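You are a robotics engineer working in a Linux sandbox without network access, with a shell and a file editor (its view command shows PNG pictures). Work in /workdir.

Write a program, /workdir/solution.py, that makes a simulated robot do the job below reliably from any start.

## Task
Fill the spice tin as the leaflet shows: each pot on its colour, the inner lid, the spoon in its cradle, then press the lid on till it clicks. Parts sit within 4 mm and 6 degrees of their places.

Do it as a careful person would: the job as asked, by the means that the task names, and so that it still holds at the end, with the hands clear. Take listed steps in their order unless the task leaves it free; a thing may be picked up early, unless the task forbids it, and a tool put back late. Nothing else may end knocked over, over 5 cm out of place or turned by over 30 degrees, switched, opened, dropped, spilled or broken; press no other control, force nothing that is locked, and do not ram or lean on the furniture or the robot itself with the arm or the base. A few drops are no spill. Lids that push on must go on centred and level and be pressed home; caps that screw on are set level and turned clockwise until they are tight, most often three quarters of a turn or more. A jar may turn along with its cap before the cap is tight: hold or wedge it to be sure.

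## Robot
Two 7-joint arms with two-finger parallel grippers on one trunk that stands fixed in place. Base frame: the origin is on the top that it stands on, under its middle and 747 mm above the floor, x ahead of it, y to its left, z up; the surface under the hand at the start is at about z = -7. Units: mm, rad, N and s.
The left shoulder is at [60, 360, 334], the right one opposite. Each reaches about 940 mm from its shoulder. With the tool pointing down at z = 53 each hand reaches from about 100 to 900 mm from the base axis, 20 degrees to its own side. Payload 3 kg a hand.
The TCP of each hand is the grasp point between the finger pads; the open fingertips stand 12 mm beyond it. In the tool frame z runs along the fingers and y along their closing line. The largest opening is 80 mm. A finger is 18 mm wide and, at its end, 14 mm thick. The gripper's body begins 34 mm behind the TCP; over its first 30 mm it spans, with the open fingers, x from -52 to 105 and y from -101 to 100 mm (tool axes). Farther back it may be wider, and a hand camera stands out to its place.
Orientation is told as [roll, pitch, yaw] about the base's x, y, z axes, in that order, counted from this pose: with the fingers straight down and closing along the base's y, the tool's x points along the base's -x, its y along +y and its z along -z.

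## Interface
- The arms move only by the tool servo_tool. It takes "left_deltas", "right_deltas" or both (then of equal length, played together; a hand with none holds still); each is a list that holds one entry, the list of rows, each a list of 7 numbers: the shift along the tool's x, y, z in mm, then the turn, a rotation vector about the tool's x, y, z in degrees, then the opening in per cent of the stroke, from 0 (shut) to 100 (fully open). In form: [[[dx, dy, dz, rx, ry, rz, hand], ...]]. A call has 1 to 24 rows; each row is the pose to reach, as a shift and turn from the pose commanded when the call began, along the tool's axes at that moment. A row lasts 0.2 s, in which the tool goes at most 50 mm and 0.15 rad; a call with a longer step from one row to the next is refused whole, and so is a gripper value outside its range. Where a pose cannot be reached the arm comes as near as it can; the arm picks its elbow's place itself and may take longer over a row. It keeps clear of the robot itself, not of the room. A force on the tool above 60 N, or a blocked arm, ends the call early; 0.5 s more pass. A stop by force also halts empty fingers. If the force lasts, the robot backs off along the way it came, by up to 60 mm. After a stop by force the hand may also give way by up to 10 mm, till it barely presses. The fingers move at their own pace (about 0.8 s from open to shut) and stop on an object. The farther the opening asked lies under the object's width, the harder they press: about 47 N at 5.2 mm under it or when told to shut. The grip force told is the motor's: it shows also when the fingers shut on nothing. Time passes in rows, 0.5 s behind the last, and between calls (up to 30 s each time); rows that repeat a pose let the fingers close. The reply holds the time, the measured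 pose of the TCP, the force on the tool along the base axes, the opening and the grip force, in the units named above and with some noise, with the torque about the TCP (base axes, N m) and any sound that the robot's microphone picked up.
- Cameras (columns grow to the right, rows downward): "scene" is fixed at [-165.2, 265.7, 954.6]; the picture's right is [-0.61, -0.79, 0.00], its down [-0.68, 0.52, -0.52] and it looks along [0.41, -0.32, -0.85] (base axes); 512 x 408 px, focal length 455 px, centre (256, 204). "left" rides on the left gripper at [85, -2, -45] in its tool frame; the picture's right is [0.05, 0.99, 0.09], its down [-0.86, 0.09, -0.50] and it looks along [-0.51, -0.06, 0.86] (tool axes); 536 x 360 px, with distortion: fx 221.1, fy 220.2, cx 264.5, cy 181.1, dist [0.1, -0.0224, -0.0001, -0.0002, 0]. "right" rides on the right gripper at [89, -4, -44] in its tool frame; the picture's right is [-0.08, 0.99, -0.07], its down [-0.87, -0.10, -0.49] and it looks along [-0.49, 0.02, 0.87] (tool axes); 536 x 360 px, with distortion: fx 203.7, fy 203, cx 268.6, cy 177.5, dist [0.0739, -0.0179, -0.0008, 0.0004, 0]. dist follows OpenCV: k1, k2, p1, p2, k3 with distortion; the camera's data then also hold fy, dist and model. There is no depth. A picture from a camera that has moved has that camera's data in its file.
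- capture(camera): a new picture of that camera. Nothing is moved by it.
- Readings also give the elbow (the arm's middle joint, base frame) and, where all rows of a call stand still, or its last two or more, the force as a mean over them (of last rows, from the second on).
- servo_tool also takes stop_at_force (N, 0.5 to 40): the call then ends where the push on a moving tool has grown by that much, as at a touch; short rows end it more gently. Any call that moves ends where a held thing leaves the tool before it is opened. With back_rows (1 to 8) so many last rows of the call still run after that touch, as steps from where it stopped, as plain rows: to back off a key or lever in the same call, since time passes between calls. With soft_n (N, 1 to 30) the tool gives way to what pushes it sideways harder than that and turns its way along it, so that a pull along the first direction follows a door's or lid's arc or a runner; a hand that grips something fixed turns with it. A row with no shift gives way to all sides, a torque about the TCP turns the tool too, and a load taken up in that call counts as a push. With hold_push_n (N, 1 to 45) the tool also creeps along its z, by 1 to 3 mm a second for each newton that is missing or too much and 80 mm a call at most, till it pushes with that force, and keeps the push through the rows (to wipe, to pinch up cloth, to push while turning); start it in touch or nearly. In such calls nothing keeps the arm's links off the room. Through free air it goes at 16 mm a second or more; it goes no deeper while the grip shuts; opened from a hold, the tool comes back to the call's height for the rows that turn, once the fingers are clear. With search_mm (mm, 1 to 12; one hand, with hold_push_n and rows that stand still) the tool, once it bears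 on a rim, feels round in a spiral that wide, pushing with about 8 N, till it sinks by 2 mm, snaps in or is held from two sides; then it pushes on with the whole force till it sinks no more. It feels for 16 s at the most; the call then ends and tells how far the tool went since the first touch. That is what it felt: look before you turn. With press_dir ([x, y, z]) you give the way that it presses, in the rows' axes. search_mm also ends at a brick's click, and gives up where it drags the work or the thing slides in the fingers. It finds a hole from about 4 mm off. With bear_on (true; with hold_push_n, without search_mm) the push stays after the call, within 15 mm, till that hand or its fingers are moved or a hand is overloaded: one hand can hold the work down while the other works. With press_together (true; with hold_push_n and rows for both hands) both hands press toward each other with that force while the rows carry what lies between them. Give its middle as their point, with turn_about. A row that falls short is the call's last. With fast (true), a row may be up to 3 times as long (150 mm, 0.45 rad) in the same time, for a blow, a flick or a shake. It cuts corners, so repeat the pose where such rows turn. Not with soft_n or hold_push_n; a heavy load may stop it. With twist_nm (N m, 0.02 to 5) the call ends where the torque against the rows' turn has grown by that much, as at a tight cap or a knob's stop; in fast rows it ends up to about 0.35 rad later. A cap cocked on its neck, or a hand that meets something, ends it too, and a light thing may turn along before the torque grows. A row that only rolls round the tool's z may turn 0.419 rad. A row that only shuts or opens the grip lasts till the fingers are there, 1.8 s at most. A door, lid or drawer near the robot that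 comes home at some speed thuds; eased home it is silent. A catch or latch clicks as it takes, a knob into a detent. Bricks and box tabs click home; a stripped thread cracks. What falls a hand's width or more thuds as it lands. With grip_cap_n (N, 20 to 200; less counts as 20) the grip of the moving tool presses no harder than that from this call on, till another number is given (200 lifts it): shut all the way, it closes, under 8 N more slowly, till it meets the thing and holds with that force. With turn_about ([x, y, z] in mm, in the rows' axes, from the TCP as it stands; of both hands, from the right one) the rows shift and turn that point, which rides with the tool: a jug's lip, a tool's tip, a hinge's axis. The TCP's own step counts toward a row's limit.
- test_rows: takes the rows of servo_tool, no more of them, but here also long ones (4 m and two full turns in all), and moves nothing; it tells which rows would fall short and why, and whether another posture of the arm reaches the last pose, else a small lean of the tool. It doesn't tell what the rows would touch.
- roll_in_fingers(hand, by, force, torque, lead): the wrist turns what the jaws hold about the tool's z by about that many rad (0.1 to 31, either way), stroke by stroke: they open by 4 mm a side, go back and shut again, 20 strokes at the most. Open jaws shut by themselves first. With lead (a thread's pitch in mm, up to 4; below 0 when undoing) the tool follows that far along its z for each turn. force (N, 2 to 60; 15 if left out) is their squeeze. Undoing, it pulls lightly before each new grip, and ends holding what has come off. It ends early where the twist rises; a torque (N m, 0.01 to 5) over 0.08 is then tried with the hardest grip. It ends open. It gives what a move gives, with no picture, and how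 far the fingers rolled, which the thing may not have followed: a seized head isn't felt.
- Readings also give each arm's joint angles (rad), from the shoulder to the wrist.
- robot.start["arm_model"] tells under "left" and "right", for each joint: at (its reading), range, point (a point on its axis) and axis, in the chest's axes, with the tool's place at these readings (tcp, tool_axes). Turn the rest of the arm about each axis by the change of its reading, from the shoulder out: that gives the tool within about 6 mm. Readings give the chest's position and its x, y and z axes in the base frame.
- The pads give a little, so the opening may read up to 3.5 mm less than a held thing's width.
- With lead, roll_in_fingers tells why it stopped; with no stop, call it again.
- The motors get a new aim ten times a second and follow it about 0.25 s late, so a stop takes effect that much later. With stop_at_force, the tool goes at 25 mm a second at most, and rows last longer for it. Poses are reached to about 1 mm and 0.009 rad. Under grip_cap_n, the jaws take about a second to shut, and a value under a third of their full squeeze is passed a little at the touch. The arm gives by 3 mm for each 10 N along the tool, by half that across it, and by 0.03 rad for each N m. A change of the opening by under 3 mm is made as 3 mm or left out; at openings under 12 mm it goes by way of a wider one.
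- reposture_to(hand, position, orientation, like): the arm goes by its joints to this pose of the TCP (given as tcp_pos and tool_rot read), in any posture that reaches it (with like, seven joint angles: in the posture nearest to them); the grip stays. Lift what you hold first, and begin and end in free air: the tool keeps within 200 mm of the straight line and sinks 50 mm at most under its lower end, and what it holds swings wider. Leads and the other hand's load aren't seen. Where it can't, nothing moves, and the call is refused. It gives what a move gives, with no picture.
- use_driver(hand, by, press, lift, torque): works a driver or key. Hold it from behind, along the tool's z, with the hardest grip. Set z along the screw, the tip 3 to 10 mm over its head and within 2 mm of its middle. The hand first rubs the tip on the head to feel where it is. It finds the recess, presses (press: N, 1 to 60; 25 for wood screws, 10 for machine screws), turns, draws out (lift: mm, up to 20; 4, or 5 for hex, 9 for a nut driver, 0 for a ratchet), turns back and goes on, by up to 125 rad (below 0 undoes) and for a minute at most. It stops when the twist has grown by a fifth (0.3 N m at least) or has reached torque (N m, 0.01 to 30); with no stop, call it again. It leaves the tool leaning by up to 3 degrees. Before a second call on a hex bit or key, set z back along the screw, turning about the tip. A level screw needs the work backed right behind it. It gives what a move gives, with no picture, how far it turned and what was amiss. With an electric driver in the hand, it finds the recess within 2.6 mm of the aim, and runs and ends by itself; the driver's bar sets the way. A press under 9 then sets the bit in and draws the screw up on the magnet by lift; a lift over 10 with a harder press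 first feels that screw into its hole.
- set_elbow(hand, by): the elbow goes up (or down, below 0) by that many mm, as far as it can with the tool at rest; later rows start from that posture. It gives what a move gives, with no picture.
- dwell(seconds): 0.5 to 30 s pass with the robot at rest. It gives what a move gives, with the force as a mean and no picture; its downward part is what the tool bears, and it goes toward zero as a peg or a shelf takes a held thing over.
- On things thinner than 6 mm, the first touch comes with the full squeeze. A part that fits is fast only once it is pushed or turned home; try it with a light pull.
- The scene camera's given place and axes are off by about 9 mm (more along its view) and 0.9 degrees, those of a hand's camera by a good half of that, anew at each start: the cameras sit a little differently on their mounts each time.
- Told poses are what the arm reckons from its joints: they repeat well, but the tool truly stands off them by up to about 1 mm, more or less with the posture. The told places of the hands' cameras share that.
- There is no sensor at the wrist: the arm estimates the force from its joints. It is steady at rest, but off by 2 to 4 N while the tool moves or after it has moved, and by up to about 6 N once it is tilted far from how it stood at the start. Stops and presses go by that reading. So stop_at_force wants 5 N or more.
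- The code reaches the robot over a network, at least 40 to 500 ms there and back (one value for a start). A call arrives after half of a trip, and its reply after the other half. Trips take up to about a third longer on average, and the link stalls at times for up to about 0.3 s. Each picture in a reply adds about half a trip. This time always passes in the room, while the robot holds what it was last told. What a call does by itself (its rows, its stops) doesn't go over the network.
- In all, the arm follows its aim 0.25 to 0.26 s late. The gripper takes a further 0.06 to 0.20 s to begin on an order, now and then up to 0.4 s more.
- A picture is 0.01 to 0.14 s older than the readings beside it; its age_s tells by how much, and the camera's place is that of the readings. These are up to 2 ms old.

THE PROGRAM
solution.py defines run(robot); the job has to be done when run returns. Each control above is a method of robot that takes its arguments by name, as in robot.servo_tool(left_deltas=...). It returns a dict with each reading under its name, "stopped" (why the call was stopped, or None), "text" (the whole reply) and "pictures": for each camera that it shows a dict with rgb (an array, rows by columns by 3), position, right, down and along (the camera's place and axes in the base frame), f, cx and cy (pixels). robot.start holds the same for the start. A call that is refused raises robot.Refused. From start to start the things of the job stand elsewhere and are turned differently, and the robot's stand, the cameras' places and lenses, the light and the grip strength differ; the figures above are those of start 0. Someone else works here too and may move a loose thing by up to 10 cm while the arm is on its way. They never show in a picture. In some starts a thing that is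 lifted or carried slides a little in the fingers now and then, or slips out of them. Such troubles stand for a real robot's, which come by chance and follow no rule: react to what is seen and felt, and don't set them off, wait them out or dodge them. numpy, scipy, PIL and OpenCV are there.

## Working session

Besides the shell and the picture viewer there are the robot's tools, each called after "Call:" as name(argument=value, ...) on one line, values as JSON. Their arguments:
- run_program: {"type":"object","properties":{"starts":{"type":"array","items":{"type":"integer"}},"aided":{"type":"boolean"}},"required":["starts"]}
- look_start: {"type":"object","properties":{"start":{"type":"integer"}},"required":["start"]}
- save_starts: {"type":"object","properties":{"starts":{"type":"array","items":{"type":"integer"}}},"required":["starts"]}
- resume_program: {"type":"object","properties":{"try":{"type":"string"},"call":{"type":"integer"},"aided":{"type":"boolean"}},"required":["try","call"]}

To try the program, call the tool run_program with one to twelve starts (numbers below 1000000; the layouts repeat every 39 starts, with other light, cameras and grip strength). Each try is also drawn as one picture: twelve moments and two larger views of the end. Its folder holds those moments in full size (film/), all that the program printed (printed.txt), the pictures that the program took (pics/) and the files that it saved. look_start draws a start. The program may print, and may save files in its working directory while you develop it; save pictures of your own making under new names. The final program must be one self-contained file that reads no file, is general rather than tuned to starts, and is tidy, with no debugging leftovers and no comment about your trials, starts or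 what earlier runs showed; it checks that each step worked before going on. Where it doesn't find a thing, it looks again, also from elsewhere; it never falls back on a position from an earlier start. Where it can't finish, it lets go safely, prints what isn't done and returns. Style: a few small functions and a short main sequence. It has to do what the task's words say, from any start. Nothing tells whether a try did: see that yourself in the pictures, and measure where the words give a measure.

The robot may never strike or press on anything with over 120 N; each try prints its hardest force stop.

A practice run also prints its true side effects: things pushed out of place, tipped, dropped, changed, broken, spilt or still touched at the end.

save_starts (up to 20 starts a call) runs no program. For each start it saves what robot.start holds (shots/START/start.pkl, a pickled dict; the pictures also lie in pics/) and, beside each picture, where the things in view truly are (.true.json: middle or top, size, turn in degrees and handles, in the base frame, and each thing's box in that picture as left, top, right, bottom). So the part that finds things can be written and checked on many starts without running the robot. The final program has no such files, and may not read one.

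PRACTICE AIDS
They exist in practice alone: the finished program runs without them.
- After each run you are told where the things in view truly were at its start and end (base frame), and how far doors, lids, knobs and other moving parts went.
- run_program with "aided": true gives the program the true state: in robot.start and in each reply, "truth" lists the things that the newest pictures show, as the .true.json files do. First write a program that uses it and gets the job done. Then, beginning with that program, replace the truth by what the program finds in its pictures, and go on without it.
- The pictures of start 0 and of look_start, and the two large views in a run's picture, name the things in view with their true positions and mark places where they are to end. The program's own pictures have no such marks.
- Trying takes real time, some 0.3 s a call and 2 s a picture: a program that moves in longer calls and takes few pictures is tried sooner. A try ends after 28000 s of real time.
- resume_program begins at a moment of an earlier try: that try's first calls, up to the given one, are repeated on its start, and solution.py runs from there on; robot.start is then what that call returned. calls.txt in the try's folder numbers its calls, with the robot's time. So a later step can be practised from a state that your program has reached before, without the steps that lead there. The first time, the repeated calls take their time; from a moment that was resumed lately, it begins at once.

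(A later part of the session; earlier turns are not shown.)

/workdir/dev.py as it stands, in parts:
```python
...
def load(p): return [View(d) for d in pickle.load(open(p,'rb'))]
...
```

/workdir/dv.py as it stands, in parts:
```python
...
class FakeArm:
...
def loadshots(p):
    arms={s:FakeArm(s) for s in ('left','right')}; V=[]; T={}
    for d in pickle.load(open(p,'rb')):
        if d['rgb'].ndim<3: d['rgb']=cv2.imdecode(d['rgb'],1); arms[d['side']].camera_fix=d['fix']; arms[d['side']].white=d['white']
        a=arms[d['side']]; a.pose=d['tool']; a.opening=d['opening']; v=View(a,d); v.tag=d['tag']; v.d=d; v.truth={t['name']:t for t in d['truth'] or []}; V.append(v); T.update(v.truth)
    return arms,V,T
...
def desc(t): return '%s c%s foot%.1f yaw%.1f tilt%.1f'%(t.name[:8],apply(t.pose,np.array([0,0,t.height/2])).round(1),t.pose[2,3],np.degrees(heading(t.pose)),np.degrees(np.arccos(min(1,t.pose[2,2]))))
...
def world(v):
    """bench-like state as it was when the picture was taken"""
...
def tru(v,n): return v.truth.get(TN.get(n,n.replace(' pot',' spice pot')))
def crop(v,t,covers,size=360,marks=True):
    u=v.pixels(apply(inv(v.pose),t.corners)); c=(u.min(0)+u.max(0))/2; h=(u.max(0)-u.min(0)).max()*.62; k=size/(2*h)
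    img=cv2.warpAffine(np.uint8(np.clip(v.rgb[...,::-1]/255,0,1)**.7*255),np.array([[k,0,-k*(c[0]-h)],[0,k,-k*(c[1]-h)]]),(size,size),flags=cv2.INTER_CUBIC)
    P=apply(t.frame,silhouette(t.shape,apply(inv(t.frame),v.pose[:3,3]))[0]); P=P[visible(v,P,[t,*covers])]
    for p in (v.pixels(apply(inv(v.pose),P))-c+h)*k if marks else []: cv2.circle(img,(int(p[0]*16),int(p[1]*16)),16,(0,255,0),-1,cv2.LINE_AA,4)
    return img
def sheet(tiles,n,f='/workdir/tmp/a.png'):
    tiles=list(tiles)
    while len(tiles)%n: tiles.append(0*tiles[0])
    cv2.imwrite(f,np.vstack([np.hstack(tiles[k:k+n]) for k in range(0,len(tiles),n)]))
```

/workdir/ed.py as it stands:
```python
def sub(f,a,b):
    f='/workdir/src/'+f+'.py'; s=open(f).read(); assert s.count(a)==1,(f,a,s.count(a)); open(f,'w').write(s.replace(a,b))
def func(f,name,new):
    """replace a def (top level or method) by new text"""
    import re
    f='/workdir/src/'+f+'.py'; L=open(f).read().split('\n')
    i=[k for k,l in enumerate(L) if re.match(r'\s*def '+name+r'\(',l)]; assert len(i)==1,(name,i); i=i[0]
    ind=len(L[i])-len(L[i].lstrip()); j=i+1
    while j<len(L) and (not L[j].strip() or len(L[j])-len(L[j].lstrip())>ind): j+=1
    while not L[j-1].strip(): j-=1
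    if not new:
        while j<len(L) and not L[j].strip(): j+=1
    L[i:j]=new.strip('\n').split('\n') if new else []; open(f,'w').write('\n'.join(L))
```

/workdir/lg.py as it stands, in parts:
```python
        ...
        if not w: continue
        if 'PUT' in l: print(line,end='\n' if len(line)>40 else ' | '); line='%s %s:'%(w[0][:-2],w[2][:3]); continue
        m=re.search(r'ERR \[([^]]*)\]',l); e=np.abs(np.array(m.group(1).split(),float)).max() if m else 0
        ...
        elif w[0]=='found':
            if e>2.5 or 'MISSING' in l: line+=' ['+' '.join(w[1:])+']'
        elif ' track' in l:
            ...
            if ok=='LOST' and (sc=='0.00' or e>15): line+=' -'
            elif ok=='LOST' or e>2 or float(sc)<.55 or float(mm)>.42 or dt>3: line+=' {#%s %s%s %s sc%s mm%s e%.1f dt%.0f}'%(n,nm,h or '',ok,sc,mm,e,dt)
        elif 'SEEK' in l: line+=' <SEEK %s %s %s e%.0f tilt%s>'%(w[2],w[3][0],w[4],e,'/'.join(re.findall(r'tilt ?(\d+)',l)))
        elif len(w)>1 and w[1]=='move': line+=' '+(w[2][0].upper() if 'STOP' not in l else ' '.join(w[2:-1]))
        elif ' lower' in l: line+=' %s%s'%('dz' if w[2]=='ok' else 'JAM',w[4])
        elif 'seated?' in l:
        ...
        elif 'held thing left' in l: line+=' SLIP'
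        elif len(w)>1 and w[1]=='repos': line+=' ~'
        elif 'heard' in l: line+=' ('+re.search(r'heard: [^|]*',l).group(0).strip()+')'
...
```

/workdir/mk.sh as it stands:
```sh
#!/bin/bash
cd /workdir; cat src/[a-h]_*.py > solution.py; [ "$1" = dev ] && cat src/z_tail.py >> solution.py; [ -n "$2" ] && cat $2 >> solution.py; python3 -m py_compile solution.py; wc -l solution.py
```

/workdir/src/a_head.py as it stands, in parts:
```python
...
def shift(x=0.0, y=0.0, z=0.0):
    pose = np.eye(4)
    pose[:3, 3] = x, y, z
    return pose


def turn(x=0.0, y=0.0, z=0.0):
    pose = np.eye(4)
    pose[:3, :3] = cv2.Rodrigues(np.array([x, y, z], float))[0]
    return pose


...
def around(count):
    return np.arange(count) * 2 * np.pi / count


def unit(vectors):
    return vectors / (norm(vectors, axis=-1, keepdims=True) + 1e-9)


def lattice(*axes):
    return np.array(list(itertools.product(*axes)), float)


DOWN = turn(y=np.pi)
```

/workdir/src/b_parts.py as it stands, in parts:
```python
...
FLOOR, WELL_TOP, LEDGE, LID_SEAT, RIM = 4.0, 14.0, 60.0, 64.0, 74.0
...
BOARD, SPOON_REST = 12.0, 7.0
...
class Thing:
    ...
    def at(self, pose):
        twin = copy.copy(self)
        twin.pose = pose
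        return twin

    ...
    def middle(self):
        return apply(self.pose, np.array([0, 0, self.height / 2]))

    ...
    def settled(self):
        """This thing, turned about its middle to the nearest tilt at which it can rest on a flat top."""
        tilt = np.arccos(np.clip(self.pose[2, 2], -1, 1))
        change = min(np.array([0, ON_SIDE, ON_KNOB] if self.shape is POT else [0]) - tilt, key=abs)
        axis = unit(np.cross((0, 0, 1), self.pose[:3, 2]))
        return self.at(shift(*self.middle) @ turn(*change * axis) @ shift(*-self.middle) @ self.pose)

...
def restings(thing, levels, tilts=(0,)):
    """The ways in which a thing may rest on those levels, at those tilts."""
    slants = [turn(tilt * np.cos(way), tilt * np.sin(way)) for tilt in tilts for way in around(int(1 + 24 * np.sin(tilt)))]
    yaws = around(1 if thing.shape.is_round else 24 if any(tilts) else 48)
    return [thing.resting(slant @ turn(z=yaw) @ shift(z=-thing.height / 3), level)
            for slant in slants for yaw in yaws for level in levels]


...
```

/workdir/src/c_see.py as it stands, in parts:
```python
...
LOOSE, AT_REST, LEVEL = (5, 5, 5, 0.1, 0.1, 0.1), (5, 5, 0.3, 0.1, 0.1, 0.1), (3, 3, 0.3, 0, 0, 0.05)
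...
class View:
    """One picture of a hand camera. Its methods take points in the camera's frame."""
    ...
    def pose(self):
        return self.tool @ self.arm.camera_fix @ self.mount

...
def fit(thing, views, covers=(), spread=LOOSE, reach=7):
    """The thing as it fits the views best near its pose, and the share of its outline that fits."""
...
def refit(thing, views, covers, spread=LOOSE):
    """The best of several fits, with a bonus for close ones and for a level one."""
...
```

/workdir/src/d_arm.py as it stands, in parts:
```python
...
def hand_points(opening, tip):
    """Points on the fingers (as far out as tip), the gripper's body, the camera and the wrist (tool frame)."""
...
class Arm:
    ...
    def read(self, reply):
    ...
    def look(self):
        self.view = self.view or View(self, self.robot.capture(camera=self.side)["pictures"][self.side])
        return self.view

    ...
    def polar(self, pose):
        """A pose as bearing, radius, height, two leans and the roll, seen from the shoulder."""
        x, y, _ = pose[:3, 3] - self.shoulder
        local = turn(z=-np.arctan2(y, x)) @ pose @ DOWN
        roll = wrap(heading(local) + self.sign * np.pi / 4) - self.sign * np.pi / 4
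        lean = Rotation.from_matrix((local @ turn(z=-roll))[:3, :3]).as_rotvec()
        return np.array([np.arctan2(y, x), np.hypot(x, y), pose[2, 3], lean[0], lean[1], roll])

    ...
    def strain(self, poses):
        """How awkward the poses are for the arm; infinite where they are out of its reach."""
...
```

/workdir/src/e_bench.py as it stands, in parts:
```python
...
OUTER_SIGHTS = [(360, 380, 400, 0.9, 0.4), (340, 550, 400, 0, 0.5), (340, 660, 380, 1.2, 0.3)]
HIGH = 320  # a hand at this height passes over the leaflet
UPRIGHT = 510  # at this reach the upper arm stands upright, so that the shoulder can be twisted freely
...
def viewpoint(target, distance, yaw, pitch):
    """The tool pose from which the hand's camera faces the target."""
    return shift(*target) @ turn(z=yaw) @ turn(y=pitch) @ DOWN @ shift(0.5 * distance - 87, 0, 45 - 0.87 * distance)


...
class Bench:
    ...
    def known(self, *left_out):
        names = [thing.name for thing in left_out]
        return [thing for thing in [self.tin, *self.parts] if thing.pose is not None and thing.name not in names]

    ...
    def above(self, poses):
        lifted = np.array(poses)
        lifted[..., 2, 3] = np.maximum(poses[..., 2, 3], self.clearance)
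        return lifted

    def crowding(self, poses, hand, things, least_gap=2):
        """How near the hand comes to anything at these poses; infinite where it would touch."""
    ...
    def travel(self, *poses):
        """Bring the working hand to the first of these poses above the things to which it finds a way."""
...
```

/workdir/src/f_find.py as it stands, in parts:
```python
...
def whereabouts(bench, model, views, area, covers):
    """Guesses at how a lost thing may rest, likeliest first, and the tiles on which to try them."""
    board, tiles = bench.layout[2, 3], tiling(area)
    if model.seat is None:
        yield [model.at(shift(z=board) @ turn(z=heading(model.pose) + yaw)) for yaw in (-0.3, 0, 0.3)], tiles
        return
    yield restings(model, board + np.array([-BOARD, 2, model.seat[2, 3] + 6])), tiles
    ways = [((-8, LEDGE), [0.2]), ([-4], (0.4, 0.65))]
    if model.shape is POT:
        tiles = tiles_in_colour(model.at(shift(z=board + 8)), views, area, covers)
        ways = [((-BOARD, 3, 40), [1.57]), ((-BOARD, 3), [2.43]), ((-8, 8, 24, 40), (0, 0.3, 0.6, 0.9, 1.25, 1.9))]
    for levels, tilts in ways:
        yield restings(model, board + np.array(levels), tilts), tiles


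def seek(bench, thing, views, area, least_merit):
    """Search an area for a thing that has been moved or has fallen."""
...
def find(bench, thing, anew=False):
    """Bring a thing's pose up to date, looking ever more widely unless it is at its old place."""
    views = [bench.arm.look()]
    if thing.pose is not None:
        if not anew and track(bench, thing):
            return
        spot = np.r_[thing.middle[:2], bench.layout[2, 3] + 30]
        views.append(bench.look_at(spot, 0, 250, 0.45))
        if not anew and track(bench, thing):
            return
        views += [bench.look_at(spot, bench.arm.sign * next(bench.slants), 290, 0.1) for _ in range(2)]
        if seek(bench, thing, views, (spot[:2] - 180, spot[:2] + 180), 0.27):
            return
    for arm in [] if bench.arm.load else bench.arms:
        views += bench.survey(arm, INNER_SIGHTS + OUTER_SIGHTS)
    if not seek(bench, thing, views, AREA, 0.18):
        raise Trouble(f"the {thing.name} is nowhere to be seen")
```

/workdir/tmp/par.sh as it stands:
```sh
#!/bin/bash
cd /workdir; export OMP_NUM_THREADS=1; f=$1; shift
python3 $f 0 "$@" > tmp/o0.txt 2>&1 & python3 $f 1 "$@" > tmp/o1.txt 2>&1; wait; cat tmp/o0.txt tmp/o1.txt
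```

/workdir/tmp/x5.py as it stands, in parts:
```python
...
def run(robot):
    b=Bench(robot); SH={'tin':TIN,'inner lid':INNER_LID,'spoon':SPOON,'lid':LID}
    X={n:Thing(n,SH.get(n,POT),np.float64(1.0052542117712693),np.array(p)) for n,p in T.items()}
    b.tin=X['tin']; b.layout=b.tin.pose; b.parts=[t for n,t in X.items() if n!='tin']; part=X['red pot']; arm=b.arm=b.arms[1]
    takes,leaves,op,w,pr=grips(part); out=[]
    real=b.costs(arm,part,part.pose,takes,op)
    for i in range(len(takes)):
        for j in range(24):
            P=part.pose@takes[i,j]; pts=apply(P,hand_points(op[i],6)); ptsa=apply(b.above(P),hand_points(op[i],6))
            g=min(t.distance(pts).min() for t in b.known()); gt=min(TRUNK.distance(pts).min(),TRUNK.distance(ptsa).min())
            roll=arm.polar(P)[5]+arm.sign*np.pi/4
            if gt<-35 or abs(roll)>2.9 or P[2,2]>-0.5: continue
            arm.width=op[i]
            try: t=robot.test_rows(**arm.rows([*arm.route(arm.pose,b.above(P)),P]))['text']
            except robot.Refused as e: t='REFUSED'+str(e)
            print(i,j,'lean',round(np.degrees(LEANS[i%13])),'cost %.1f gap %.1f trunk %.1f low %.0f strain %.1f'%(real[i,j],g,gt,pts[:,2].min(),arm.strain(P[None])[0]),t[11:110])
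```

```bash
cd /workdir && python3 - <<'EOF'
s=open('lg.py').read()
s=s.replace("elif ok=='LOST' or e>2 or float(sc)<.55 or float(mm)>.42 or dt>3","elif ok=='LOST' or e>(3.7 if nm=='lid' else 2.4) or float(sc)<.45 or float(mm)>.5 or dt>3")
s=s.replace("elif ' lower' in l: line+=","elif ' lower' in l and w[2]=='ok' and abs(float(w[4]))<1.6: pass\n        elif ' lower' in l: line+=")
s=s.replace("elif len(w)>1 and w[1]=='repos': line+=' ~'","elif len(w)>1 and w[1]=='repos': pass").replace("if e>2.5 or 'MISSING'","if e>4 or 'MISSING'").replace("if len(line)>40","if len(line)>100")
open('lg.py','w').write(s)
EOF
./lg.py 029 | cut -c1-900; python3 tmp/fin.py 029
```

```text
== 029_start11
 s0.993/sc0.81 s0.993/sc0.86 | 94 pur: L | 163 red: L | 201 yel: L | 240 ora: L | 276 gre: L | 316 blu: L | 355 bla: L {#51 black ok sc0.43 mm0.15 e0.7 dt0} | 406 inn: L | 448 spo: left STOPOVER spo [427.6 144. 9.2] c27 L dz2.6 =1.8/1.7 | 557 lid: R (heard: snap) END 628.3 cpu 93.1
== 029_start12
 s1.042/sc0.84 s1.041/sc0.87 | 102 pur: L | 173 red: L | 214 yel: L | 260 ora: R | 311 gre: R | 351 blu: R | 395 bla: R | 452 inn: R | 501 spo: L dz2.8 | 564 lid: L {#72 lid held LOST sc0.35 mm-1.00 e1.3 dt0} (heard: snap) END 635.2 cpu 83.7
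== 029_start13
 s1.046/sc0.81 s1.047/sc0.75 | 91 pur: L | 160 red: L | 196 yel: L | 235 ora: R JAM6.4 | 291 gre: R | 328 blu: R | 366 bla: R =2.1/0.0 =2.0/0.0 =2.7/0.0 =2.8/0.0 | 415 inn: R | 456 spo: R dz3.8 =0.7/3.5 =1.0/3.6 =0.9/2.2 | 506 lid: R (heard: snap) END 567.8 cpu 82.6
== 029_start18
 s0.989/sc0.83 s0.989/sc0.87 | 91 pur: L | 157 red: L | 194 yel: L | 230 ora: L | 267 gre: R | 313 blu: R | 348 bla: R | 398 inn: R | 443 spo: L {#63 spoon held LOST sc0.38 mm-1.00 e0.7 dt1} dz2.8 =2.6/1.4 | 500 lid: R (heard: snap) END 572.5 cpu 84.2
== 029_start19
 s0.936/sc0.80 s0.935/sc0.85 | 77 pur: L | 136 red: L | 166 yel: L | 197 ora: L dz1.9 | 225 gre: L | 254 blu: L - !!264.2 way to blue pot has changed!! <SEEK #48 T blue e1 tilt0/0> - L | 312 bla: L | 355 inn: L | 389 spo: L dz2.2 | 427 lid: R (heard: snap) END 484.0 cpu 83.0
== 029_start20
 s1.003/sc0.85 s1.001/sc0.86 [red pot c[155.5 96.1 24.6] yaw8.9 tilt12.2 ERR [ 2.5 0.1 -4.4] ttilt 18]
83 pur: R | 152 red: R {#22 red LOST sc0.33 mm-1.00 e4.4 dt6} !!156.6 red pot has moved!! <SEEK #26 T red e0 tilt17/18> - R
212 yel: R | 245 ora: R | 277 gre: R | 309 blu: R | 341 bla: R SLIP <SEEK #58 T black e0 tilt0/0> R | 428 inn: R | 465 spo: L {#75 spoon held ok sc0.53 mm-1.00 e1.5 dt9} dz-2.0 | 516 lid: R (heard: snap) END 577.2 cpu 87.6
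== 029_start25
 s0.946/sc0.84 s0.945/sc0.86 | 81 pur: L | 146 red: L | 179 yel: L | 213 ora: L | 244 gre: L | 278 blu: L | 313 bla: L | 358 inn: L | 393 spo: L SLIP <SEEK #67 T spoon e2 tilt32/8> L {#68 spoon ok sc0.69 mm0.18 e2.7 dt8} {#69 spoon ok sc0.64 mm0.18 e2.5 dt0} dz1.6 =1.0/2.1
490 lid: R (heard: snap) END 553.1 cpu 100.
== 029_start30
 s0.961/sc0.81 s0.959/sc0.84 | 101 pur: L dz4.7 | 175 red: L | 216 yel: L | 259 ora: R SLIP <SEEK #37 F orange e58 tilt0/0> <SEEK #48 T orange e1 tilt0/0> - R | 478 gre: R | 521 blu: R | 563 bla: R | 620 inn: R {#75 inner ok sc0.46 mm0.16 e56.7 dt0} !!644.9 fingers missed inner lid!! <SEEK #80 T inner e0 tilt0/0> - R
726 spo: L dz2.8 | 791 lid: R (heard: snap) END 871.0 cpu 155.
== 029_start33
 s1.007/sc0.80 s1.008/sc0.82 | 94 pur: L | 161 red: R | 208 yel: R | 248 ora: R | 288 gre: R | 326 blu: R | 364 bla: R =1.8/0.0 =2.0/0.0 | 417 inn: R | 464 spo: R {#63 spoon held ok sc0.50 mm-1.00 e3.3 dt0} dz8.0 | 516 lid: R (heard: snap) END 579.1 cpu 81.0
== 029_start37
 s1.023/sc0.82 s1.024/sc0.86 | 81 pur: L | 145 red: L | 176 yel: L SLIP <SEEK #32 T yellow e1 tilt0/0> - L SLIP <SEEK #39 T yellow e1 tilt0/0> - L | 296 ora: L | 331 gre: L | 365 blu: R | 408 bla: R SLIP <SEEK #66 T black e0 tilt0/0> R | 491 inn: R | 528 spo: right STOPOVER spo [ 437.2 -292.7 3.6] c36 {#81 spoon ok sc0.46 mm0.13 e2.9 dt5} {#82 spoon ok sc0.54 mm0.11 e2.8 dt1} !!555.4 fingers missed spoon!! <SEEK #87 T spoon e4 tilt9/0> right STOPOVER spo [382.6 184.2 3.6] c42 {#88 spoon ok sc0.55 mm0.15 e6.9 dt0} {#89 spoon ok sc0.59 mm0.15 e6.8 dt7} !!617.2 fingers missed spoon!! <SEEK #94 T spoon e12 tilt0/0> left STOPOVER spo [382.6 184.2 3.6] c42 {#95 spoon ok sc0.51 mm0.06 e12.3 dt6} !!658.4 left arm can't move spoon!! <SEEK #99 T spoon e1 tilt0/0> left STOPOVER spo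 [382.6 184.2 3.6] c32 {#102 spoon held ok sc0.44 mm-1.00 e1.0 dt0} L dz3.1
778 lid: R (heard: snap) END 839.7 cpu 151.
== 029_start49
 s0.984/sc0.81 s0.984/sc0.86 | 109 pur: R | 187 red: R | 227 yel: R | 269 ora: R | 312 gre: R - !!325.2 way to green pot has changed!! <SEEK #44 T green e1 tilt0/0> R | 384 blu: R | 424 bla: R | 480 inn: R | 526 spo: L dz3.0 | 592 lid: L dz2.0 (heard: snap) END 657.0 cpu 84.9
== 029_start53
 s1.006/sc0.82 s1.005/sc0.84 | 84 pur: L | 149 red: R t2 t1 t1 JAM6.6 JAM6.0 JAM7.0 {#29 red LOST sc0.53 mm1.00 e1.0 dt0} <SEEK #32 T red e1 tilt0/0>
242 yel: R | 280 ora: R | 314 gre: R | 348 blu: R | 384 bla: R | 433 inn: R | 472 spo: L dz2.6 | 525 lid: R (heard: snap) END 592.6 cpu 84.7
start11 0.0 0.3 0.4 1.4 0.9 0.4 0.4 inner 1.4/-1/t0 spoon [-0.7  0.5] vs tin [-0.5 -0.4]/1/t0
start12 1.0 1.0 0.7 1.2 1.3 1.6 1.1 inner 1.0/-1/t0 spoon [-0.  1.] vs tin [0.1 1. ]/0/t0
start13 1.0 1.3 0.8 0.8 0.4 1.5 1.1 inner 0.0/0/t0 spoon [-1.1  0.2] vs tin [-1.1  0.2]/2/t0
start18 0.0 0.6 0.1 0.8 0.8 0.1 0.8 inner 1.4/-2/t0 spoon [-0.8 -1.9] vs tin [-1.6 -0.8]/0/t0
start19 0.0 0.2 0.3 1.1 0.8 1.3 0.6 inner 0.0/0/t0 spoon [ 1.1 -0.4] vs tin [ 1.1 -0.4]/1/t0
start20 1.4 0.7 1.9 1.2 0.3 0.6 0.4 inner 0.0/-1/t0 spoon [1.1 0.7] vs tin [0.2 0.7]/1/t0
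start25 1.4 0.1 0.6 0.6 1.0 1.4 1.1 inner 1.0/0/t0 spoon [-0.2  0.4] vs tin [-0.2  1.4]/-1/t0
start30 0.0 1.2 0.8 1.4 2.0 0.9 1.0 inner 1.0/-2/t0 spoon [-0.  0.] vs tin [-0.6  0. ]/1/t0
start33 1.0 1.3 0.3 1.0 0.9 1.0 2.4 inner 2.2/0/t0 spoon [1.  0.4] vs tin [2.  2.4]/0/t0
start37 1.0 1.2 1.3 2.4 1.0 0.8 1.4 inner 1.0/-1/t0 spoon [-0.   0.9] vs tin [-0.8  1.9]/1/t0
start49 0.0 1.0 1.4 1.0 1.0 0.5 0.6 inner 0.0/-1/t0 spoon [-1.   0.2] vs tin [-1.8  0.2]/1/t0
start53 1.0 0.8 0.7 0.3 0.4 1.2 inner 0.0/-2/t0 spoon [-0.2  0.1] vs tin [-1.9  0.1]/1/t0 1.1
```

```bash
cd /workdir && sed -n '/PUT spoon/,/PUT lid/p' runs/029_start37/log.txt | sed 's/ q \[[^]]*\]//' | grep -B3 "TROUBLE\|SEEK\|track" | grep -v "^--\|seated" | cut -c1-150 | grep -v "servo.* [123][0-9][0-9]\.[0-9 ]\] rot" | head -34; cat > tmp/c3.py <<'EOF'
import sys; sys.path.insert(0,'/workdir')
from dv import *
arms,V,T=loadshots('runs/029_start37/shots.pkl'); tiles=[]
for i,j in ((81,82),(82,83),(85,88),(88,89),(89,90),(92,95),(95,96),(100,101)):
    b=world(V[j]); world(V[i]); p=b.T['spoon']; tiles.append(crop(V[i],p,b.known(p),300)); t=tru(V[i],'spoon'); print(i,t['centre'],t['yaw'],t['tilt'])
sheet(tiles,4)
EOF
python3 tmp/c3.py
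```

```text
 528.1   move right STOPOVER spo [ 437.2 -292.7    3.6] c36 (7.1s)
 539.9   track #81 ok sc0.46 mm0.13 spoon c[ 230.1 -273.5   14.9] yaw-67.4 tilt0.0 ERR [ 0.1 -1.5  2.9] dyaw -0.4 ttilt 5 (0.1s)
 547.1      servo r [ 240.7 -265.3   51.1] rot [ 0. 45. 78.] F [-0.5  0.   0.4] w 39.5 
 547.1   track #82 ok sc0.54 mm0.11 spoon c[ 230.5 -273.1   14.8] yaw-67.2 tilt5.8 ERR [ 0.5 -1.1  2.8] dyaw -0.2 ttilt 5 (0.1s)
 550.2      servo r [ 235.2 -286.9   28.8] rot [-8. 44. 73.] F [ 0.4 -0.1  1.3] w 39.5 
 555.4      servo r [ 233.4 -287.4   30. ] rot [-7. 45. 73.] F [-7.1 -0.9  8.2] w 3.9 
 555.4 TROUBLE the fingers missed the spoon
 571.5   SEEK #87 True spoon c[ 234.7 -273.7   11.8] yaw-75.8 tilt9.0 ERR [1.7 0.3 3.8] dyaw 1.2 ttilt 0 (17.6s)
 571.5   track #87 ok sc0.72 mm0.25 tin c[311.  -65.7  41.5] yaw-82.8 tilt0.0 ERR [ 0.   0.3 -0.5] dyaw 0.2 ttilt 0 (0.3s)
 571.5   move right STOPOVER spo [382.6 184.2   3.6] c42 (7.7s)
 605.3   track #88 ok sc0.55 mm0.15 spoon c[ 234.1 -273.2   14.9] yaw-75.5 tilt0.0 ERR [1.1 0.8 6.9] dyaw 1.5 ttilt 0 (0.1s)
 612.6      servo r [ 255.2 -303.1   50. ] rot [  0.  45. -41.] F [ 2.2 -0.1  0.4] w 39.2 
 612.6   track #89 ok sc0.59 mm0.15 spoon c[ 234.  -274.4   14.8] yaw-75.6 tilt7.3 ERR [ 1.  -0.4  6.8] dyaw 1.4 ttilt 0 (0.1s)
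 615.6      servo r [ 237.6 -287.2   30.4] rot [ -3.  38. -43.] F [1.7 1.1 0.6] w 39.2 
 617.2      servo r [ 237.5 -287.3   30.4] rot [ -3.  38. -43.] F [1.7 1.1 0.7] w 0.0 
 617.2 TROUBLE the fingers missed the spoon
 633.4   SEEK #94 True spoon c[ 233.1 -272.6   -4.3] yaw-77.6 tilt0.0 ERR [  0.1   1.4 -12.3] dyaw -0.6 ttilt 0 (8.4s)
 633.4   track #94 ok sc0.45 mm0.25 tin c[311.5 -65.4  41.5] yaw-82.8 tilt0.0 ERR [ 0.5  0.6 -0.5] dyaw 0.2 ttilt 0 (0.3s)
 653.1      repos r [ 404.9 -736.2  320.1] rot [  0.   0. -48.] F [1.  0.2 0.8] w 19.9 
 655.7      repos l [ 185.  -103.1  319.7] rot [  -0.    0. -112.] F [ 1.5 -0.3 -0.6] w 24.6 
 658.4   track #95 ok sc0.51 mm0.06 spoon c[ 228.1 -277.1   -4.3] yaw-76.1 tilt6.1 ERR [ -4.9  -3.1 -12.3] dyaw 0.9 ttilt 0 (0.1s)
 658.4 TROUBLE the left arm can't move the spoon
 671.8   SEEK #99 True spoon c[ 232.2 -273.9    7.7] yaw-78.6 tilt0.0 ERR [-0.8  0.1 -0.3] dyaw -1.6 ttilt 0 (3.7s)
 671.8   track #99 ok sc0.80 mm0.25 tin c[310.8 -65.3  41.5] yaw-82.8 tilt0.0 ERR [-0.2  0.7 -0.5] dyaw 0.2 ttilt 0 (0.3s)
 671.8   move left STOPOVER spo [382.6 184.2   3.6] c32 (6.8s)
 687.5   track #100 ok sc0.51 mm0.21 spoon c[ 232.8 -273.2    7.7] yaw-78.3 tilt0.0 ERR [-0.2  0.8 -0.3] dyaw -1.3 ttilt 0 (0.1s)
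 694.7      servo l [ 223.9 -235.5   50.7] rot [  0.  20. 102.] F [ 0.6 -0.3  0. ] w 39.5 
 694.7   track #101 ok sc0.46 mm0.19 spoon c[ 232.8 -272.9    7.7] yaw-78.5 tilt0.0 ERR [-0.2  1.1 -0.3] dyaw -1.5 ttilt 0 (0.1s)
 712.3   track held #102 ok sc0.44 mm-1.00 spoon c[380.  184.2 131.6] yaw-173.8 tilt0.2 ERR [ 1.   0.2 -0.4] dyaw -0.8 ttilt 0 (0.0s)
 724.2      servo l [411.9 187.2  24.7] rot [ 0. 20.  7.] F [ 0.8 -1.3 -0.7] w 32.2 
 725.3      servo l [420.7 188.8  48.3] rot [ 0. 20.  7.] F [ 1.4 -0.7 -0.9] w 32.2 
 727.4   track #104 ok sc0.57 mm0.17 spoon c[382.4 183.9   7.7] yaw-173.9 tilt0.0 ERR [ 0.4 -0.1 -0.3] dyaw -0.9 ttilt 0 (0.1s)
 727.4   move left (0.1s)
 735.6   track #105 ok sc0.72 mm0.18 spoon c[381.8 183.7   7.7] yaw-171.9 tilt0.0 ERR [-0.2 -0.3 -0.3] dyaw 1.1 ttilt 0 (0.0s)
81 [230.0, -272.0, 12.0] -67.0 5
82 [230.0, -272.0, 12.0] -67.0 5
85 [233.0, -274.0, 8.0] -77.0 0
88 [233.0, -274.0, 8.0] -77.0 0
89 [233.0, -274.0, 8.0] -77.0 0
92 [233.0, -274.0, 8.0] -77.0 0
95 [233.0, -274.0, 8.0] -77.0 0
100 [233.0, -274.0, 8.0] -77.0 0
```

View /workdir/tmp/a.png

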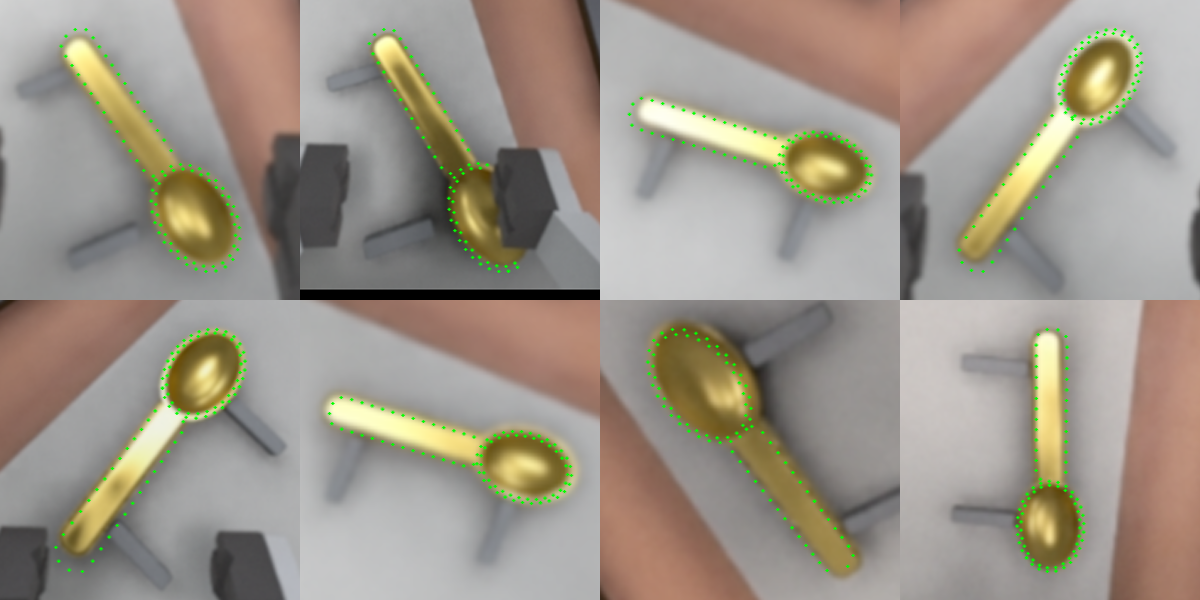

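```bash
cd /workdir && ls runs | cut -c1-3 | uniq | tr '\n' ' '; cat > tmp/s1.py <<'EOF'
import sys,pickle,glob,re
C=[];S=[]
for run in sorted(glob.glob('runs/0[12]*')):
    try: L=open(run+'/log.txt').read(); D=pickle.load(open(run+'/shots.pkl','rb'))
    except Exception: continue
    if not D or 'layout' not in D[0]: continue
    I=[int(m[1]) for m in re.finditer(r'track #(\d+) ok \S+ \S+ spoon',L)]
    for i in I:
        if i+1 in I and D[i]['truth'] and D[i+1]['tool'][2,3]<D[i]['tool'][2,3]-8 and any('brass' in t['name'] for t in D[i+1]['truth']): C.append((run,i,D[i],D[i+1]))
    for m in re.finditer(r'SEEK #(\d+) \w+ spoon',L):
        i=int(m[1])
        if D[i]['truth']: S.append((run,i,D[i-3:i+1]))
print(len(C),len(S)); pickle.dump(C,open('tmp/sp_pre.pkl','wb')); pickle.dump(S,open('tmp/sp_seek.pkl','wb'))
EOF
python3 tmp/s1.py; cat > tmp/s2.py <<'EOF'
import sys; sys.path.insert(0,'/workdir')
from dv import *
def mk(d):
    d=dict(d); d['rgb']=cv2.imdecode(d['rgb'],1); a=FakeArm(d['side']); a.camera_fix=d['fix']; a.white=d['white']; a.pose=d['tool']; a.opening=d['opening']
    v=View(a,d); v.d=d; v.truth={t['name']:t for t in d['truth']}; return v
C=[(r,i,mk(a),mk(b)) for r,i,a,b in pickle.load(open('tmp/sp_pre.pkl','rb'))]
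def ray(p,v,dz): r=v.pose[:3,3]-p.middle; return p.at(shift(*r/r[2]*dz)@p.pose)
def best(trials,vs,cov): return max([(*fit(s,vs,cov,sp,re_),bo) for s,sp,re_,bo in trials],key=lambda o:o[1]+o[2])[:2]
LZ=(3,3,3,0,0,.05)
M={'now':lambda p,vs,cov:refit(p,vs,cov,AT_REST),
   'loose':lambda p,vs,cov:refit(p,vs,cov,LOOSE),
   'levelz':lambda p,vs,cov:best([(p.settled(),LZ,3,.1),(p,LOOSE,3,.03),(p,LOOSE,9,0)],vs,cov),
   'multi':lambda p,vs,cov:best([(ray(p.settled(),vs[-1],dz),LEVEL,3,.1+.02*(dz==0)) for dz in (-12,-7,0,7,12)]+[(p,LOOSE,3,.03),(p,LOOSE,9,0)],vs,cov),
   'multiz':lambda p,vs,cov:best([(ray(p.settled(),vs[-1],dz),LZ,3,.1) for dz in (-6,0,6)]+[(p,LOOSE,3,.03),(p,LOOSE,9,0)],vs,cov),
   'multil':lambda p,vs,cov:best([(ray(p.settled(),vs[-1],dz),sp,3,bo) for dz in (-6,0,6) for sp,bo in ((LZ,.1),(LOOSE,.03))]+[(p,LOOSE,9,0)],vs,cov),
   }
if __name__=='__main__':
  for k,name in enumerate(sys.argv[2:]):
    if k%2!=int(sys.argv[1]): continue
    for dz in (0,7,-7,-12):
        E=[]
        for r,i,v0,v1 in C:
            b=world(v0); p=b.T['spoon']; t=tru(v1,'spoon'); cov=b.known(p)
            p=p.at(shift(z=t['centre'][2]-p.middle[2]+dz)@p.pose)
            p,s=M[name](p,[v0],cov); q,s=M[name](p,[v1,v0],cov); e=q.middle-t['centre']
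            E.append([norm(e[:2]),abs(e[2]),s,abs(np.degrees(np.arccos(min(1,q.pose[2,2])))-t['tilt']),e[2]])
        e=np.array(E); print('%-7s%3d xy %.2f %s | z bias %.1f mean %.2f %s | sc %.2f | tilt %.1f max %.1f'%(name,dz,e[:,0].mean(),np.sort(e[:,0])[-3:].round(1),e[:,4].mean(),e[:,1].mean(),np.sort(e[:,1])[-5:].round(1),e[:,2].mean(),e[:,3].mean(),e[:,3].max()))
EOF
time tmp/par.sh tmp/s2.py now loose levelz multi multiz multil
```

```text
002 004 005 006 007 008 009 010 011 012 013 014 015 016 017 018 019 020 021 023 024 025 026 027 028 029 109 62
now      0 xy 0.91 [2.  2.1 2.4] | z bias 0.1 mean 0.11 [0.3 0.3 0.3 0.4 0.4] | sc 0.61 | tilt 4.3 max 139.0
now      7 xy 3.03 [7.3 7.6 7.6] | z bias 6.8 mean 6.81 [7. 7. 7. 7. 7.] | sc 0.51 | tilt 6.2 max 139.0
now     -7 xy 3.17 [ 7.8  8.7 11.5] | z bias -6.9 mean 6.86 [7.  7.  7.  7.  7.1] | sc 0.50 | tilt 6.4 max 138.0
now    -12 xy 3.47 [8.3 9.  9.7] | z bias -11.9 mean 11.91 [12.  12.  12.  12.  12.1] | sc 0.39 | tilt 7.6 max 139.0
levelz   0 xy 0.98 [2.4 2.8 4.3] | z bias 0.0 mean 1.31 [4.3 4.3 4.5 4.7 5.1] | sc 0.61 | tilt 4.5 max 139.0
levelz   7 xy 1.09 [2.9 3.2 4.6] | z bias 0.8 mean 1.28 [4.3 4.6 4.6 4.9 5. ] | sc 0.61 | tilt 4.5 max 139.0
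levelz  -7 xy 1.12 [ 3.4  4.1 10. ] | z bias -0.9 mean 1.94 [7.2 7.4 7.7 7.9 8.9] | sc 0.60 | tilt 4.0 max 139.0
levelz -12 xy 1.33 [3.5 5.2 7.1] | z bias -3.6 mean 4.12 [12.  12.  12.  12.1 12.3] | sc 0.51 | tilt 4.7 max 139.0
multiz   0 xy 1.09 [4.2 4.2 4.9] | z bias 0.2 mean 1.43 [5.  5.  6.8 6.9 9.4] | sc 0.62 | tilt 4.4 max 139.0
multiz   7 xy 1.15 [3.7 4.1 4.3] | z bias 0.6 mean 1.39 [4.6 4.7 4.7 4.8 6.8] | sc 0.62 | tilt 4.4 max 139.0
multiz  -7 xy 1.18 [3.2 7.5 9.7] | z bias -0.2 mean 1.49 [5.2 5.4 7.6 9.5 9.6] | sc 0.61 | tilt 4.4 max 139.0
multiz -12 xy 1.99 [12.3 14.  22.8] | z bias -0.6 mean 2.26 [ 8.9  9.1  9.3 10.3 13.7] | sc 0.58 | tilt 5.1 max 139.0
loose    0 xy 1.01 [2.5 3.1 6.1] | z bias -0.1 mean 0.65 [4.3 5.4 5.7 6.1 7.4] | sc 0.61 | tilt 4.6 max 139.0
loose    7 xy 1.38 [4.5 4.9 5.3] | z bias 1.5 mean 2.53 [6.9 7.  7.  7.2 9.1] | sc 0.61 | tilt 5.6 max 139.0
loose   -7 xy 1.45 [4.8 5.  7. ] | z bias -2.2 mean 2.93 [7.7 7.8 7.9 8.1 8.6] | sc 0.60 | tilt 5.1 max 139.0
loose  -12 xy 1.41 [4.  4.5 5.4] | z bias -4.4 mean 4.85 [12.  12.  12.1 12.5 12.8] | sc 0.52 | tilt 6.5 max 139.0
multi    0 xy 1.13 [4.  4.2 5.4] | z bias 0.3 mean 0.84 [6.9 6.9 6.9 6.9 7. ] | sc 0.61 | tilt 4.5 max 139.0
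multi    7 xy 1.28 [4.2 4.9 5.3] | z bias 0.4 mean 1.29 [6.9 6.9 6.9 6.9 7. ] | sc 0.61 | tilt 4.4 max 139.0
multi   -7 xy 1.52 [7.  8.3 9.9] | z bias 0.1 mean 1.59 [6.9 6.9 7.  7.  7.7] | sc 0.60 | tilt 4.6 max 139.0
multi  -12 xy 2.13 [17.3 21.7 25.8] | z bias -0.0 mean 2.26 [ 9.4 12.1 16.9 19.  22. ] | sc 0.59 | tilt 5.1 max 139.0
multil   0 xy 1.08 [4.2 4.2 4.9] | z bias 0.2 mean 1.43 [5.  5.  6.8 6.9 9.4] | sc 0.62 | tilt 4.5 max 139.0
multil   7 xy 1.14 [3.7 4.1 4.3] | z bias 0.6 mean 1.40 [4.6 4.7 4.7 4.8 6.8] | sc 0.62 | tilt 4.4 max 139.0
multil  -7 xy 1.30 [ 7.5  9.7 15.4] | z bias -0.1 mean 1.56 [5.4 7.6 9.3 9.5 9.6] | sc 0.61 | tilt 4.5 max 139.0
multil -12 xy 1.71 [12.2 14.  15.7] | z bias -0.8 mean 2.41 [ 8.9  9.1  9.3 10.3 14. ] | sc 0.59 | tilt 4.9 max 139.0
real	4m12.317s
user	7m10.561s
sys	0m1.626s
```

```bash
cd /workdir && cat > tmp/s3.py <<'EOF'
import sys; sys.path.insert(0,'/workdir')
from dv import *
arms,V,T=loadshots('runs/029_start37/shots.pkl')
for i in (87,94,99):
    vs=V[i-3:i+1]; b=world(V[i]); p=b.T['spoon']; t=tru(V[i],'spoon'); cov=b.known(p)
    p=p.at(shift(*np.subtract(t['centre'],(0,0,p.height/2)))@turn(z=np.radians(t['yaw'])))
    print(i,[(v.pose[:3,3]-p.middle).round().tolist() for v in vs])
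    print('   ',[(dz,round(fit(p.at(shift(z=dz)@p.pose),vs,cov,LEVEL,3)[1],2)) for dz in (-12,-7,-3,0,3,7)])
    for dz in (-12,0,2,7):
        q,s=fit(p.at(shift(z=dz)@p.pose),vs,cov); print('    loose from',dz,(q.middle-p.middle).round(1),round(s,2),desc(q)[-8:])
EOF
python3 tmp/s3.py | sed 's/np.float64//g'
```

```text
87 [[-7.0, -22.0, 232.0], [19.0, 7.0, 273.0], [-2.0, 27.0, 313.0], [175.0, -3.0, 253.0]]
    [(-12, (0.4)), (-7, (0.4)), (-3, (0.45)), (0, (0.53)), (3, (0.46)), (7, (0.47))]
    loose from -12 [-0.2  1.1 -7.6] 0.45 tilt19.1
    loose from 0 [-0.4  0.1  0.4] 0.55  tilt2.0
    loose from 2 [-0.4  0.1  0.5] 0.55  tilt1.7
    loose from 7 [-0.4  0.1  0.6] 0.56  tilt1.9
94 [[-13.0, 2.0, 228.0], [24.0, 5.0, 273.0], [14.0, -22.0, 313.0], [13.0, 22.0, 314.0]]
    [(-12, (0.53)), (-7, (0.51)), (-3, (0.5)), (0, (0.49)), (3, (0.55)), (7, (0.5))]
    loose from -12 [ -0.2   1.3 -13.5] 0.53  tilt1.7
    loose from 0 [ 1.2  0.8 -3.2] 0.55  tilt9.1
    loose from 2 [ 1.2  0.7 -2.4] 0.55  tilt9.3
    loose from 7 [ 1.3  0.7 -1.2] 0.55  tilt9.9
99 [[40.0, 62.0, 213.0], [-37.0, 19.0, 273.0], [-43.0, 23.0, 313.0], [169.0, 39.0, 255.0]]
    [(-12, (0.47)), (-7, (0.49)), (-3, (0.59)), (0, (0.66)), (3, (0.55)), (7, (0.46))]
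    loose from -12 [-0.9 -0.   0.4] 0.67  tilt2.1
    loose from 0 [-0.8  0.1  0.8] 0.68  tilt2.9
    loose from 2 [-0.8  0.1  0.8] 0.68  tilt3.2
    loose from 7 [-0.8  0.1  0.9] 0.67  tilt2.9
```

```bash
cd /workdir && cat > tmp/e32.py <<'EOF'
from ed import *
func('e_bench','look_at','''
    def look_at(self, target, slant=0.0, distance=270, pitch=0.25, earlier=()):
        """A picture of the target from about that angle beside the line from the shoulder, unlike earlier ones."""
        arm, tries = self.arm, lattice(around(24) - np.pi, (-0.4, -0.15, 0.1, 0.35, 0.6, 0.85))
        bearing = arm.polar(shift(*target) @ DOWN)[0]
        poses = np.array([self.above(viewpoint(target, distance, bearing + yaw, lean)) for yaw, lean in tries])
        cost = arm.strain(poses) + self.crowding(poses, hand_points(80, 12), [])
        cost += (tries - (slant, pitch)) ** 2 @ (3, 8)
        for view in earlier:
            parallax = norm(unit((poses @ CAMERA)[:, :3, 3] - target) - unit(view.pose[:3, 3] - target), axis=1)
            cost += 8 * np.exp(-(parallax / 0.25) ** 2)
        self.travel(*poses[np.argsort(cost)[:np.isfinite(cost).sum()][:40:8]])
        return arm.look()
''')
sub('e_bench','@ DOWN @ shift(0.5 * distance - 87, 0, 45 - 0.87 * distance)','@ DOWN @ inv(CAMERA) @ shift(*-distance * GAZE)')
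sub('e_bench','HIGH = 320 ','CAMERA, GAZE = shift(87, 0, -45), np.array([-0.5, 0, 0.87])  # roughly, in the tool frame\nHIGH = 320 ')
sub('f_find','''        views += [bench.look_at(spot, bench.arm.sign * next(bench.slants), 290, 0.1) for _ in range(2)]
''','''        for slant in itertools.islice(bench.slants, 2):
            views.append(bench.look_at(spot, bench.arm.sign * slant, 290, 0.1, views))
''')
EOF
PYTHONPATH=. python3 tmp/e32.py && ./mk.sh dev && head -20 tmp/t13.py; sed -n '/PUT orange/,/PUT green/p' runs/029_start30/log.txt | sed 's/ q \[[^]]*\]//' | grep "SEEK\|held thing\|track" | cut -c1-200 | head -8
```

```text
1344 solution.py
import sys; sys.path.insert(0,'/workdir/tmp')
from t4 import *
def md(b,p,a,st):
    m=b.best_move(a,p,st); return '%s%d/%d,%d'%(a.side[0].upper(),m.cost,np.degrees(np.arccos(-m.take[2,2]))+.5,np.degrees(np.arccos(-m.leave[2,2]))+.5)+(' w%d'%m.opening if p.is_toppled else '')
for i in list(range(39))[int(sys.argv[1])::2]:
    b=mkbench(131 if i==14 else i); out=[]; t0=time.time()
    if not b: continue
    if i==14: b.parts[1].pose=pickle.load(open('runs/021_start14/shots.pkl','rb'))[30]['things']['red pot']
    if i==35: b.parts[1].pose=pickle.load(open('runs/021_start35/shots.pkl','rb'))[25]['things']['red pot']
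    for p in b.parts:
        s=p.name[:3]+':'
        if p.shape is SPOON and b.parts[-3].shape is not INNER_LID: continue
        for _ in range(3):
            try: _,q,a,st=next_step(b,p)
            except Trouble: s+='NONE'; break
            s+=md(b,p,a,st); b.arm=a; p.pose=b.goal(p,st)
            if st is None: break
            s+='>'
        out.append(s)
    print(i,' '.join(out),round(time.time()-t0,1))
 273.8   track #32 ok sc0.74 mm0.20 orange pot c[189.  194.9  36.1] yaw-1.6 tilt0.0 ERR [-0.   0.9 -0.9] ttilt 0 (0.1s)
 281.2   track #33 ok sc0.73 mm0.24 orange pot c[189.1 194.8  36.1] yaw-2.2 tilt0.0 ERR [ 0.1  0.8 -0.9] ttilt 0 (0.1s)
 294.4      servo r [294.9 -40.3 147. ] rot [-0. -0. 91.] F [-0.4  0.7 -0.6] w 0.0 stopped in row 13 (right hand): the held thing left the tool; the commanded pose is now the measured one
 294.4 TROUBLE the right arm stopped: stopped in row 13 (right hand): the held thing left the tool; the commanded pose is now the measured one
 314.1   SEEK #37 False orange pot c[295.  -40.4 124.4] yaw-89.3 tilt0.2 ERR [ 27.  -58.4  17.4] ttilt 0 (28.1s)
 403.9   SEEK #48 True orange pot c[268.2  18.2 107.6] yaw0.7 tilt0.5 ERR [0.2 0.2 0.6] ttilt 0 (38.4s)
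 403.9   track #48 LOST sc0.00 mm-1.00 tin c[326.7 -51.9  46.3] yaw-87.8 tilt0.0 ERR [-0.3  0.1 -0.7] dyaw 0.2 ttilt 0 (0.0s)
 440.1   track #49 ok sc0.78 mm0.25 tin c[327.1 -51.7  46.3] yaw-88.1 tilt0.0 ERR [ 0.1  0.3 -0.7] dyaw -0.1 ttilt 0 (0.3s)
```

```bash
cd /workdir && cat > tmp/e33.py <<'EOF'
from ed import *
sub('f_find','''    yield restings(model, board + np.array([-BOARD, 2, model.seat[2, 3] + 6])), tiles
''','''    for levels in ((-BOARD, 2, 10), [RIM - 6]):
        yield restings(model, board + np.array(levels)), tiles
''')
EOF
PYTHONPATH=. python3 tmp/e33.py && ./mk.sh dev && cat > tmp/s4.py <<'EOF'
"""replay the near searches of some runs"""
import sys; sys.path.insert(0,'/workdir')
from dv import *
k=0
for run in sorted(sum((glob.glob('runs/%s*'%a) for a in sys.argv[2:]),[])):
    L=re.findall(r'SEEK #(\d+) (\w+) (.*?) c\[.*ERR \[([^]]*)\]',open(run+'/log.txt').read())
    if not L: continue
    k+=1
    if k%2!=int(sys.argv[1]): continue
    arms,V,T=loadshots(run+'/shots.pkl'); out=run[5:]; last=None
    for i,ok,n,e in L:
        i=int(i); skip=last=='False'; last=ok
        if skip: continue
        b=world(V[i]); p=b.T[n]; t=[x for x in (tru(v,n) for v in V[i-3:i+1]) if x]
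        if not t: continue
        s=p.middle[:2]; t0=time.process_time(); r=seek(b,p,V[i-3:i+1],(s-180,s+180),0.27)
        out+=' | %s %s%.0f>%s%.0f t%d %.0fs'%(n[:3],ok[0],np.abs(np.array(e.split(),float)).max(),'FT'[int(r)],np.abs(p.middle-t[-1]['centre']).max(),t[-1]['tilt'],time.process_time()-t0)
    print(out,flush=True)
EOF
time tmp/par.sh tmp/s4.py 02
```

```text
1345 solution.py
020_start24 | pur T0>T1 t0 1s | ora T1>T1 t0 1s | ora T1>T1 t0 1s | ora T0>T1 t0 3s | inn T0>T0 t0 10s | spo T1>T1 t26 9s | spo T1>T2 t0 10s | lid T2>T2 t26 1s
021_start15 | ora T0>T0 t0 2s
021_start27 | pur T0>T0 t0 1s
021_start3 | inn T1>T1 t0 5s
021_start35 | red T0>T0 t17 1s | inn T1>T1 t0 5s | spo T1>T1 t0 4s
021_start7 | blu T2>T2 t0 1s | spo T2>T2 t13 26s
Traceback (most recent call last):
  File "/workdir/tmp/s4.py", line 6, in <module>
    L=re.findall(r'SEEK #(\d+) (\w+) (.*?) c\[.*ERR \[([^]]*)\]',open(run+'/log.txt').read())
                                                                 ~~~~^^^^^^^^^^^^^^^^
FileNotFoundError: [Errno 2] No such file or directory: 'runs/023_start14/log.txt'
020_start12 | ora T1>T1 t0 2s | inn T0>T0 t0 9s | spo T1>F60 t138 28s | spo T7>F4 t139 24s | spo T2>T184 t139 26s | spo T3>F3 t138 26s | spo T1>T190 t138 25s | spo F7>T190 t90 24s
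021_start14 | red T1>T1 t20 2s | red T1>T1 t20 2s | red T1>T1 t20 2s | red T1>T1 t20 2s | red T1>T1 t20 2s
021_start17 | bla T1>T1 t0 4s
021_start29 | pur T1>T1 t0 1s | spo T3>T1 t0 8s | tin F0>F0 t0 3s | spo T1>T2 t0 6s | spo T2>T4 t0 5s | spo T4>T3 t0 5s | spo T3>T1 t0 5s | spo T2>T2 t0 4s | spo T1>T2 t0 6s | spo T1>T4 t0 5s | spo T5>T4 t0 5s | spo T3>T1 t0 6s
021_start34 | red T0>T1 t0 2s | bla T0>T0 t0 4s | spo T6>T4 t0 9s | tin F1>F1 t0 3s | spo T1>T0 t0 8s | tin F1>F1 t0 2s | spo F226>F227 t90 19s | spo T393>T394 t90 22s | spo F393>F393 t90 26s | spo F35>T7 t90 18s | spo T3>T2 t90 17s
021_start4 | blu T1>T1 t0 0s | blu T0>T1 t0 1s | blu T0>T0 t0 1s | spo T1>T1 t0 4s | spo T1>T1 t0 8s
Traceback (most recent call last):
  File "/workdir/tmp/s4.py", line 6, in <module>
    L=re.findall(r'SEEK #(\d+) (\w+) (.*?) c\[.*ERR \[([^]]*)\]',open(run+'/log.txt').read())
                                                                 ~~~~^^^^^^^^^^^^^^^^
FileNotFoundError: [Errno 2] No such file or directory: 'runs/023_start14/log.txt'
real	6m23.967s
user	7m45.410s
sys	0m2.283s
```

```bash
cd /workdir && time tmp/par.sh tmp/s4.py 027 028 029
```

```text
027_start14 | red T1>T1 t20 2s | red T0>T0 t20 2s | red T1>T1 t20 2s | spo T5>T1 t0 4s | spo T1>T1 t0 4s
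027_start32 | ora T1>T1 t0 1s | spo T2>T1 t0 22s | spo T1>T1 t0 8s
027_start36 | bla T1>T0 t0 2s
028_start10 | ora T1>T1 t0 2s | lid T2>T2 t0 1s
029_start19 | blu T1>T1 t0 1s
029_start25 | spo T2>T2 t8 23s
029_start37 | yel T1>T1 t0 1s | yel T1>T1 t0 1s | bla T0>T0 t0 2s | spo T4>T4 t0 23s | spo T12>T14 t0 6s | spo T1>T1 t0 4s
029_start53 | red T1>T1 t0 1s
027_start1 | bla T1>T2 t0 1s
027_start21 | yel T1>T1 t0 1s
027_start35 | ora T1>T1 t0 2s
027_start38 | pur T0>T1 t0 1s | spo T2>T0 t0 25s | spo T1>T1 t12 24s | spo T1>T1 t0 9s | spo T0>T0 t0 8s | spo T1>T1 t0 9s | spo T1>T1 t0 10s | spo T2>T2 t0 10s
028_start14 | red T1>T1 t20 2s | red T0>T0 t20 2s | red T0>T1 t20 2s | red T1>T1 t20 2s
029_start20 | red T0>T0 t18 2s | bla T0>T0 t0 2s
029_start30 | ora F58>T1 t0 4s | inn T0>T0 t0 5s
029_start49 | gre T1>T1 t0 1s
real	2m6.203s
user	3m56.934s
sys	0m2.095s
```

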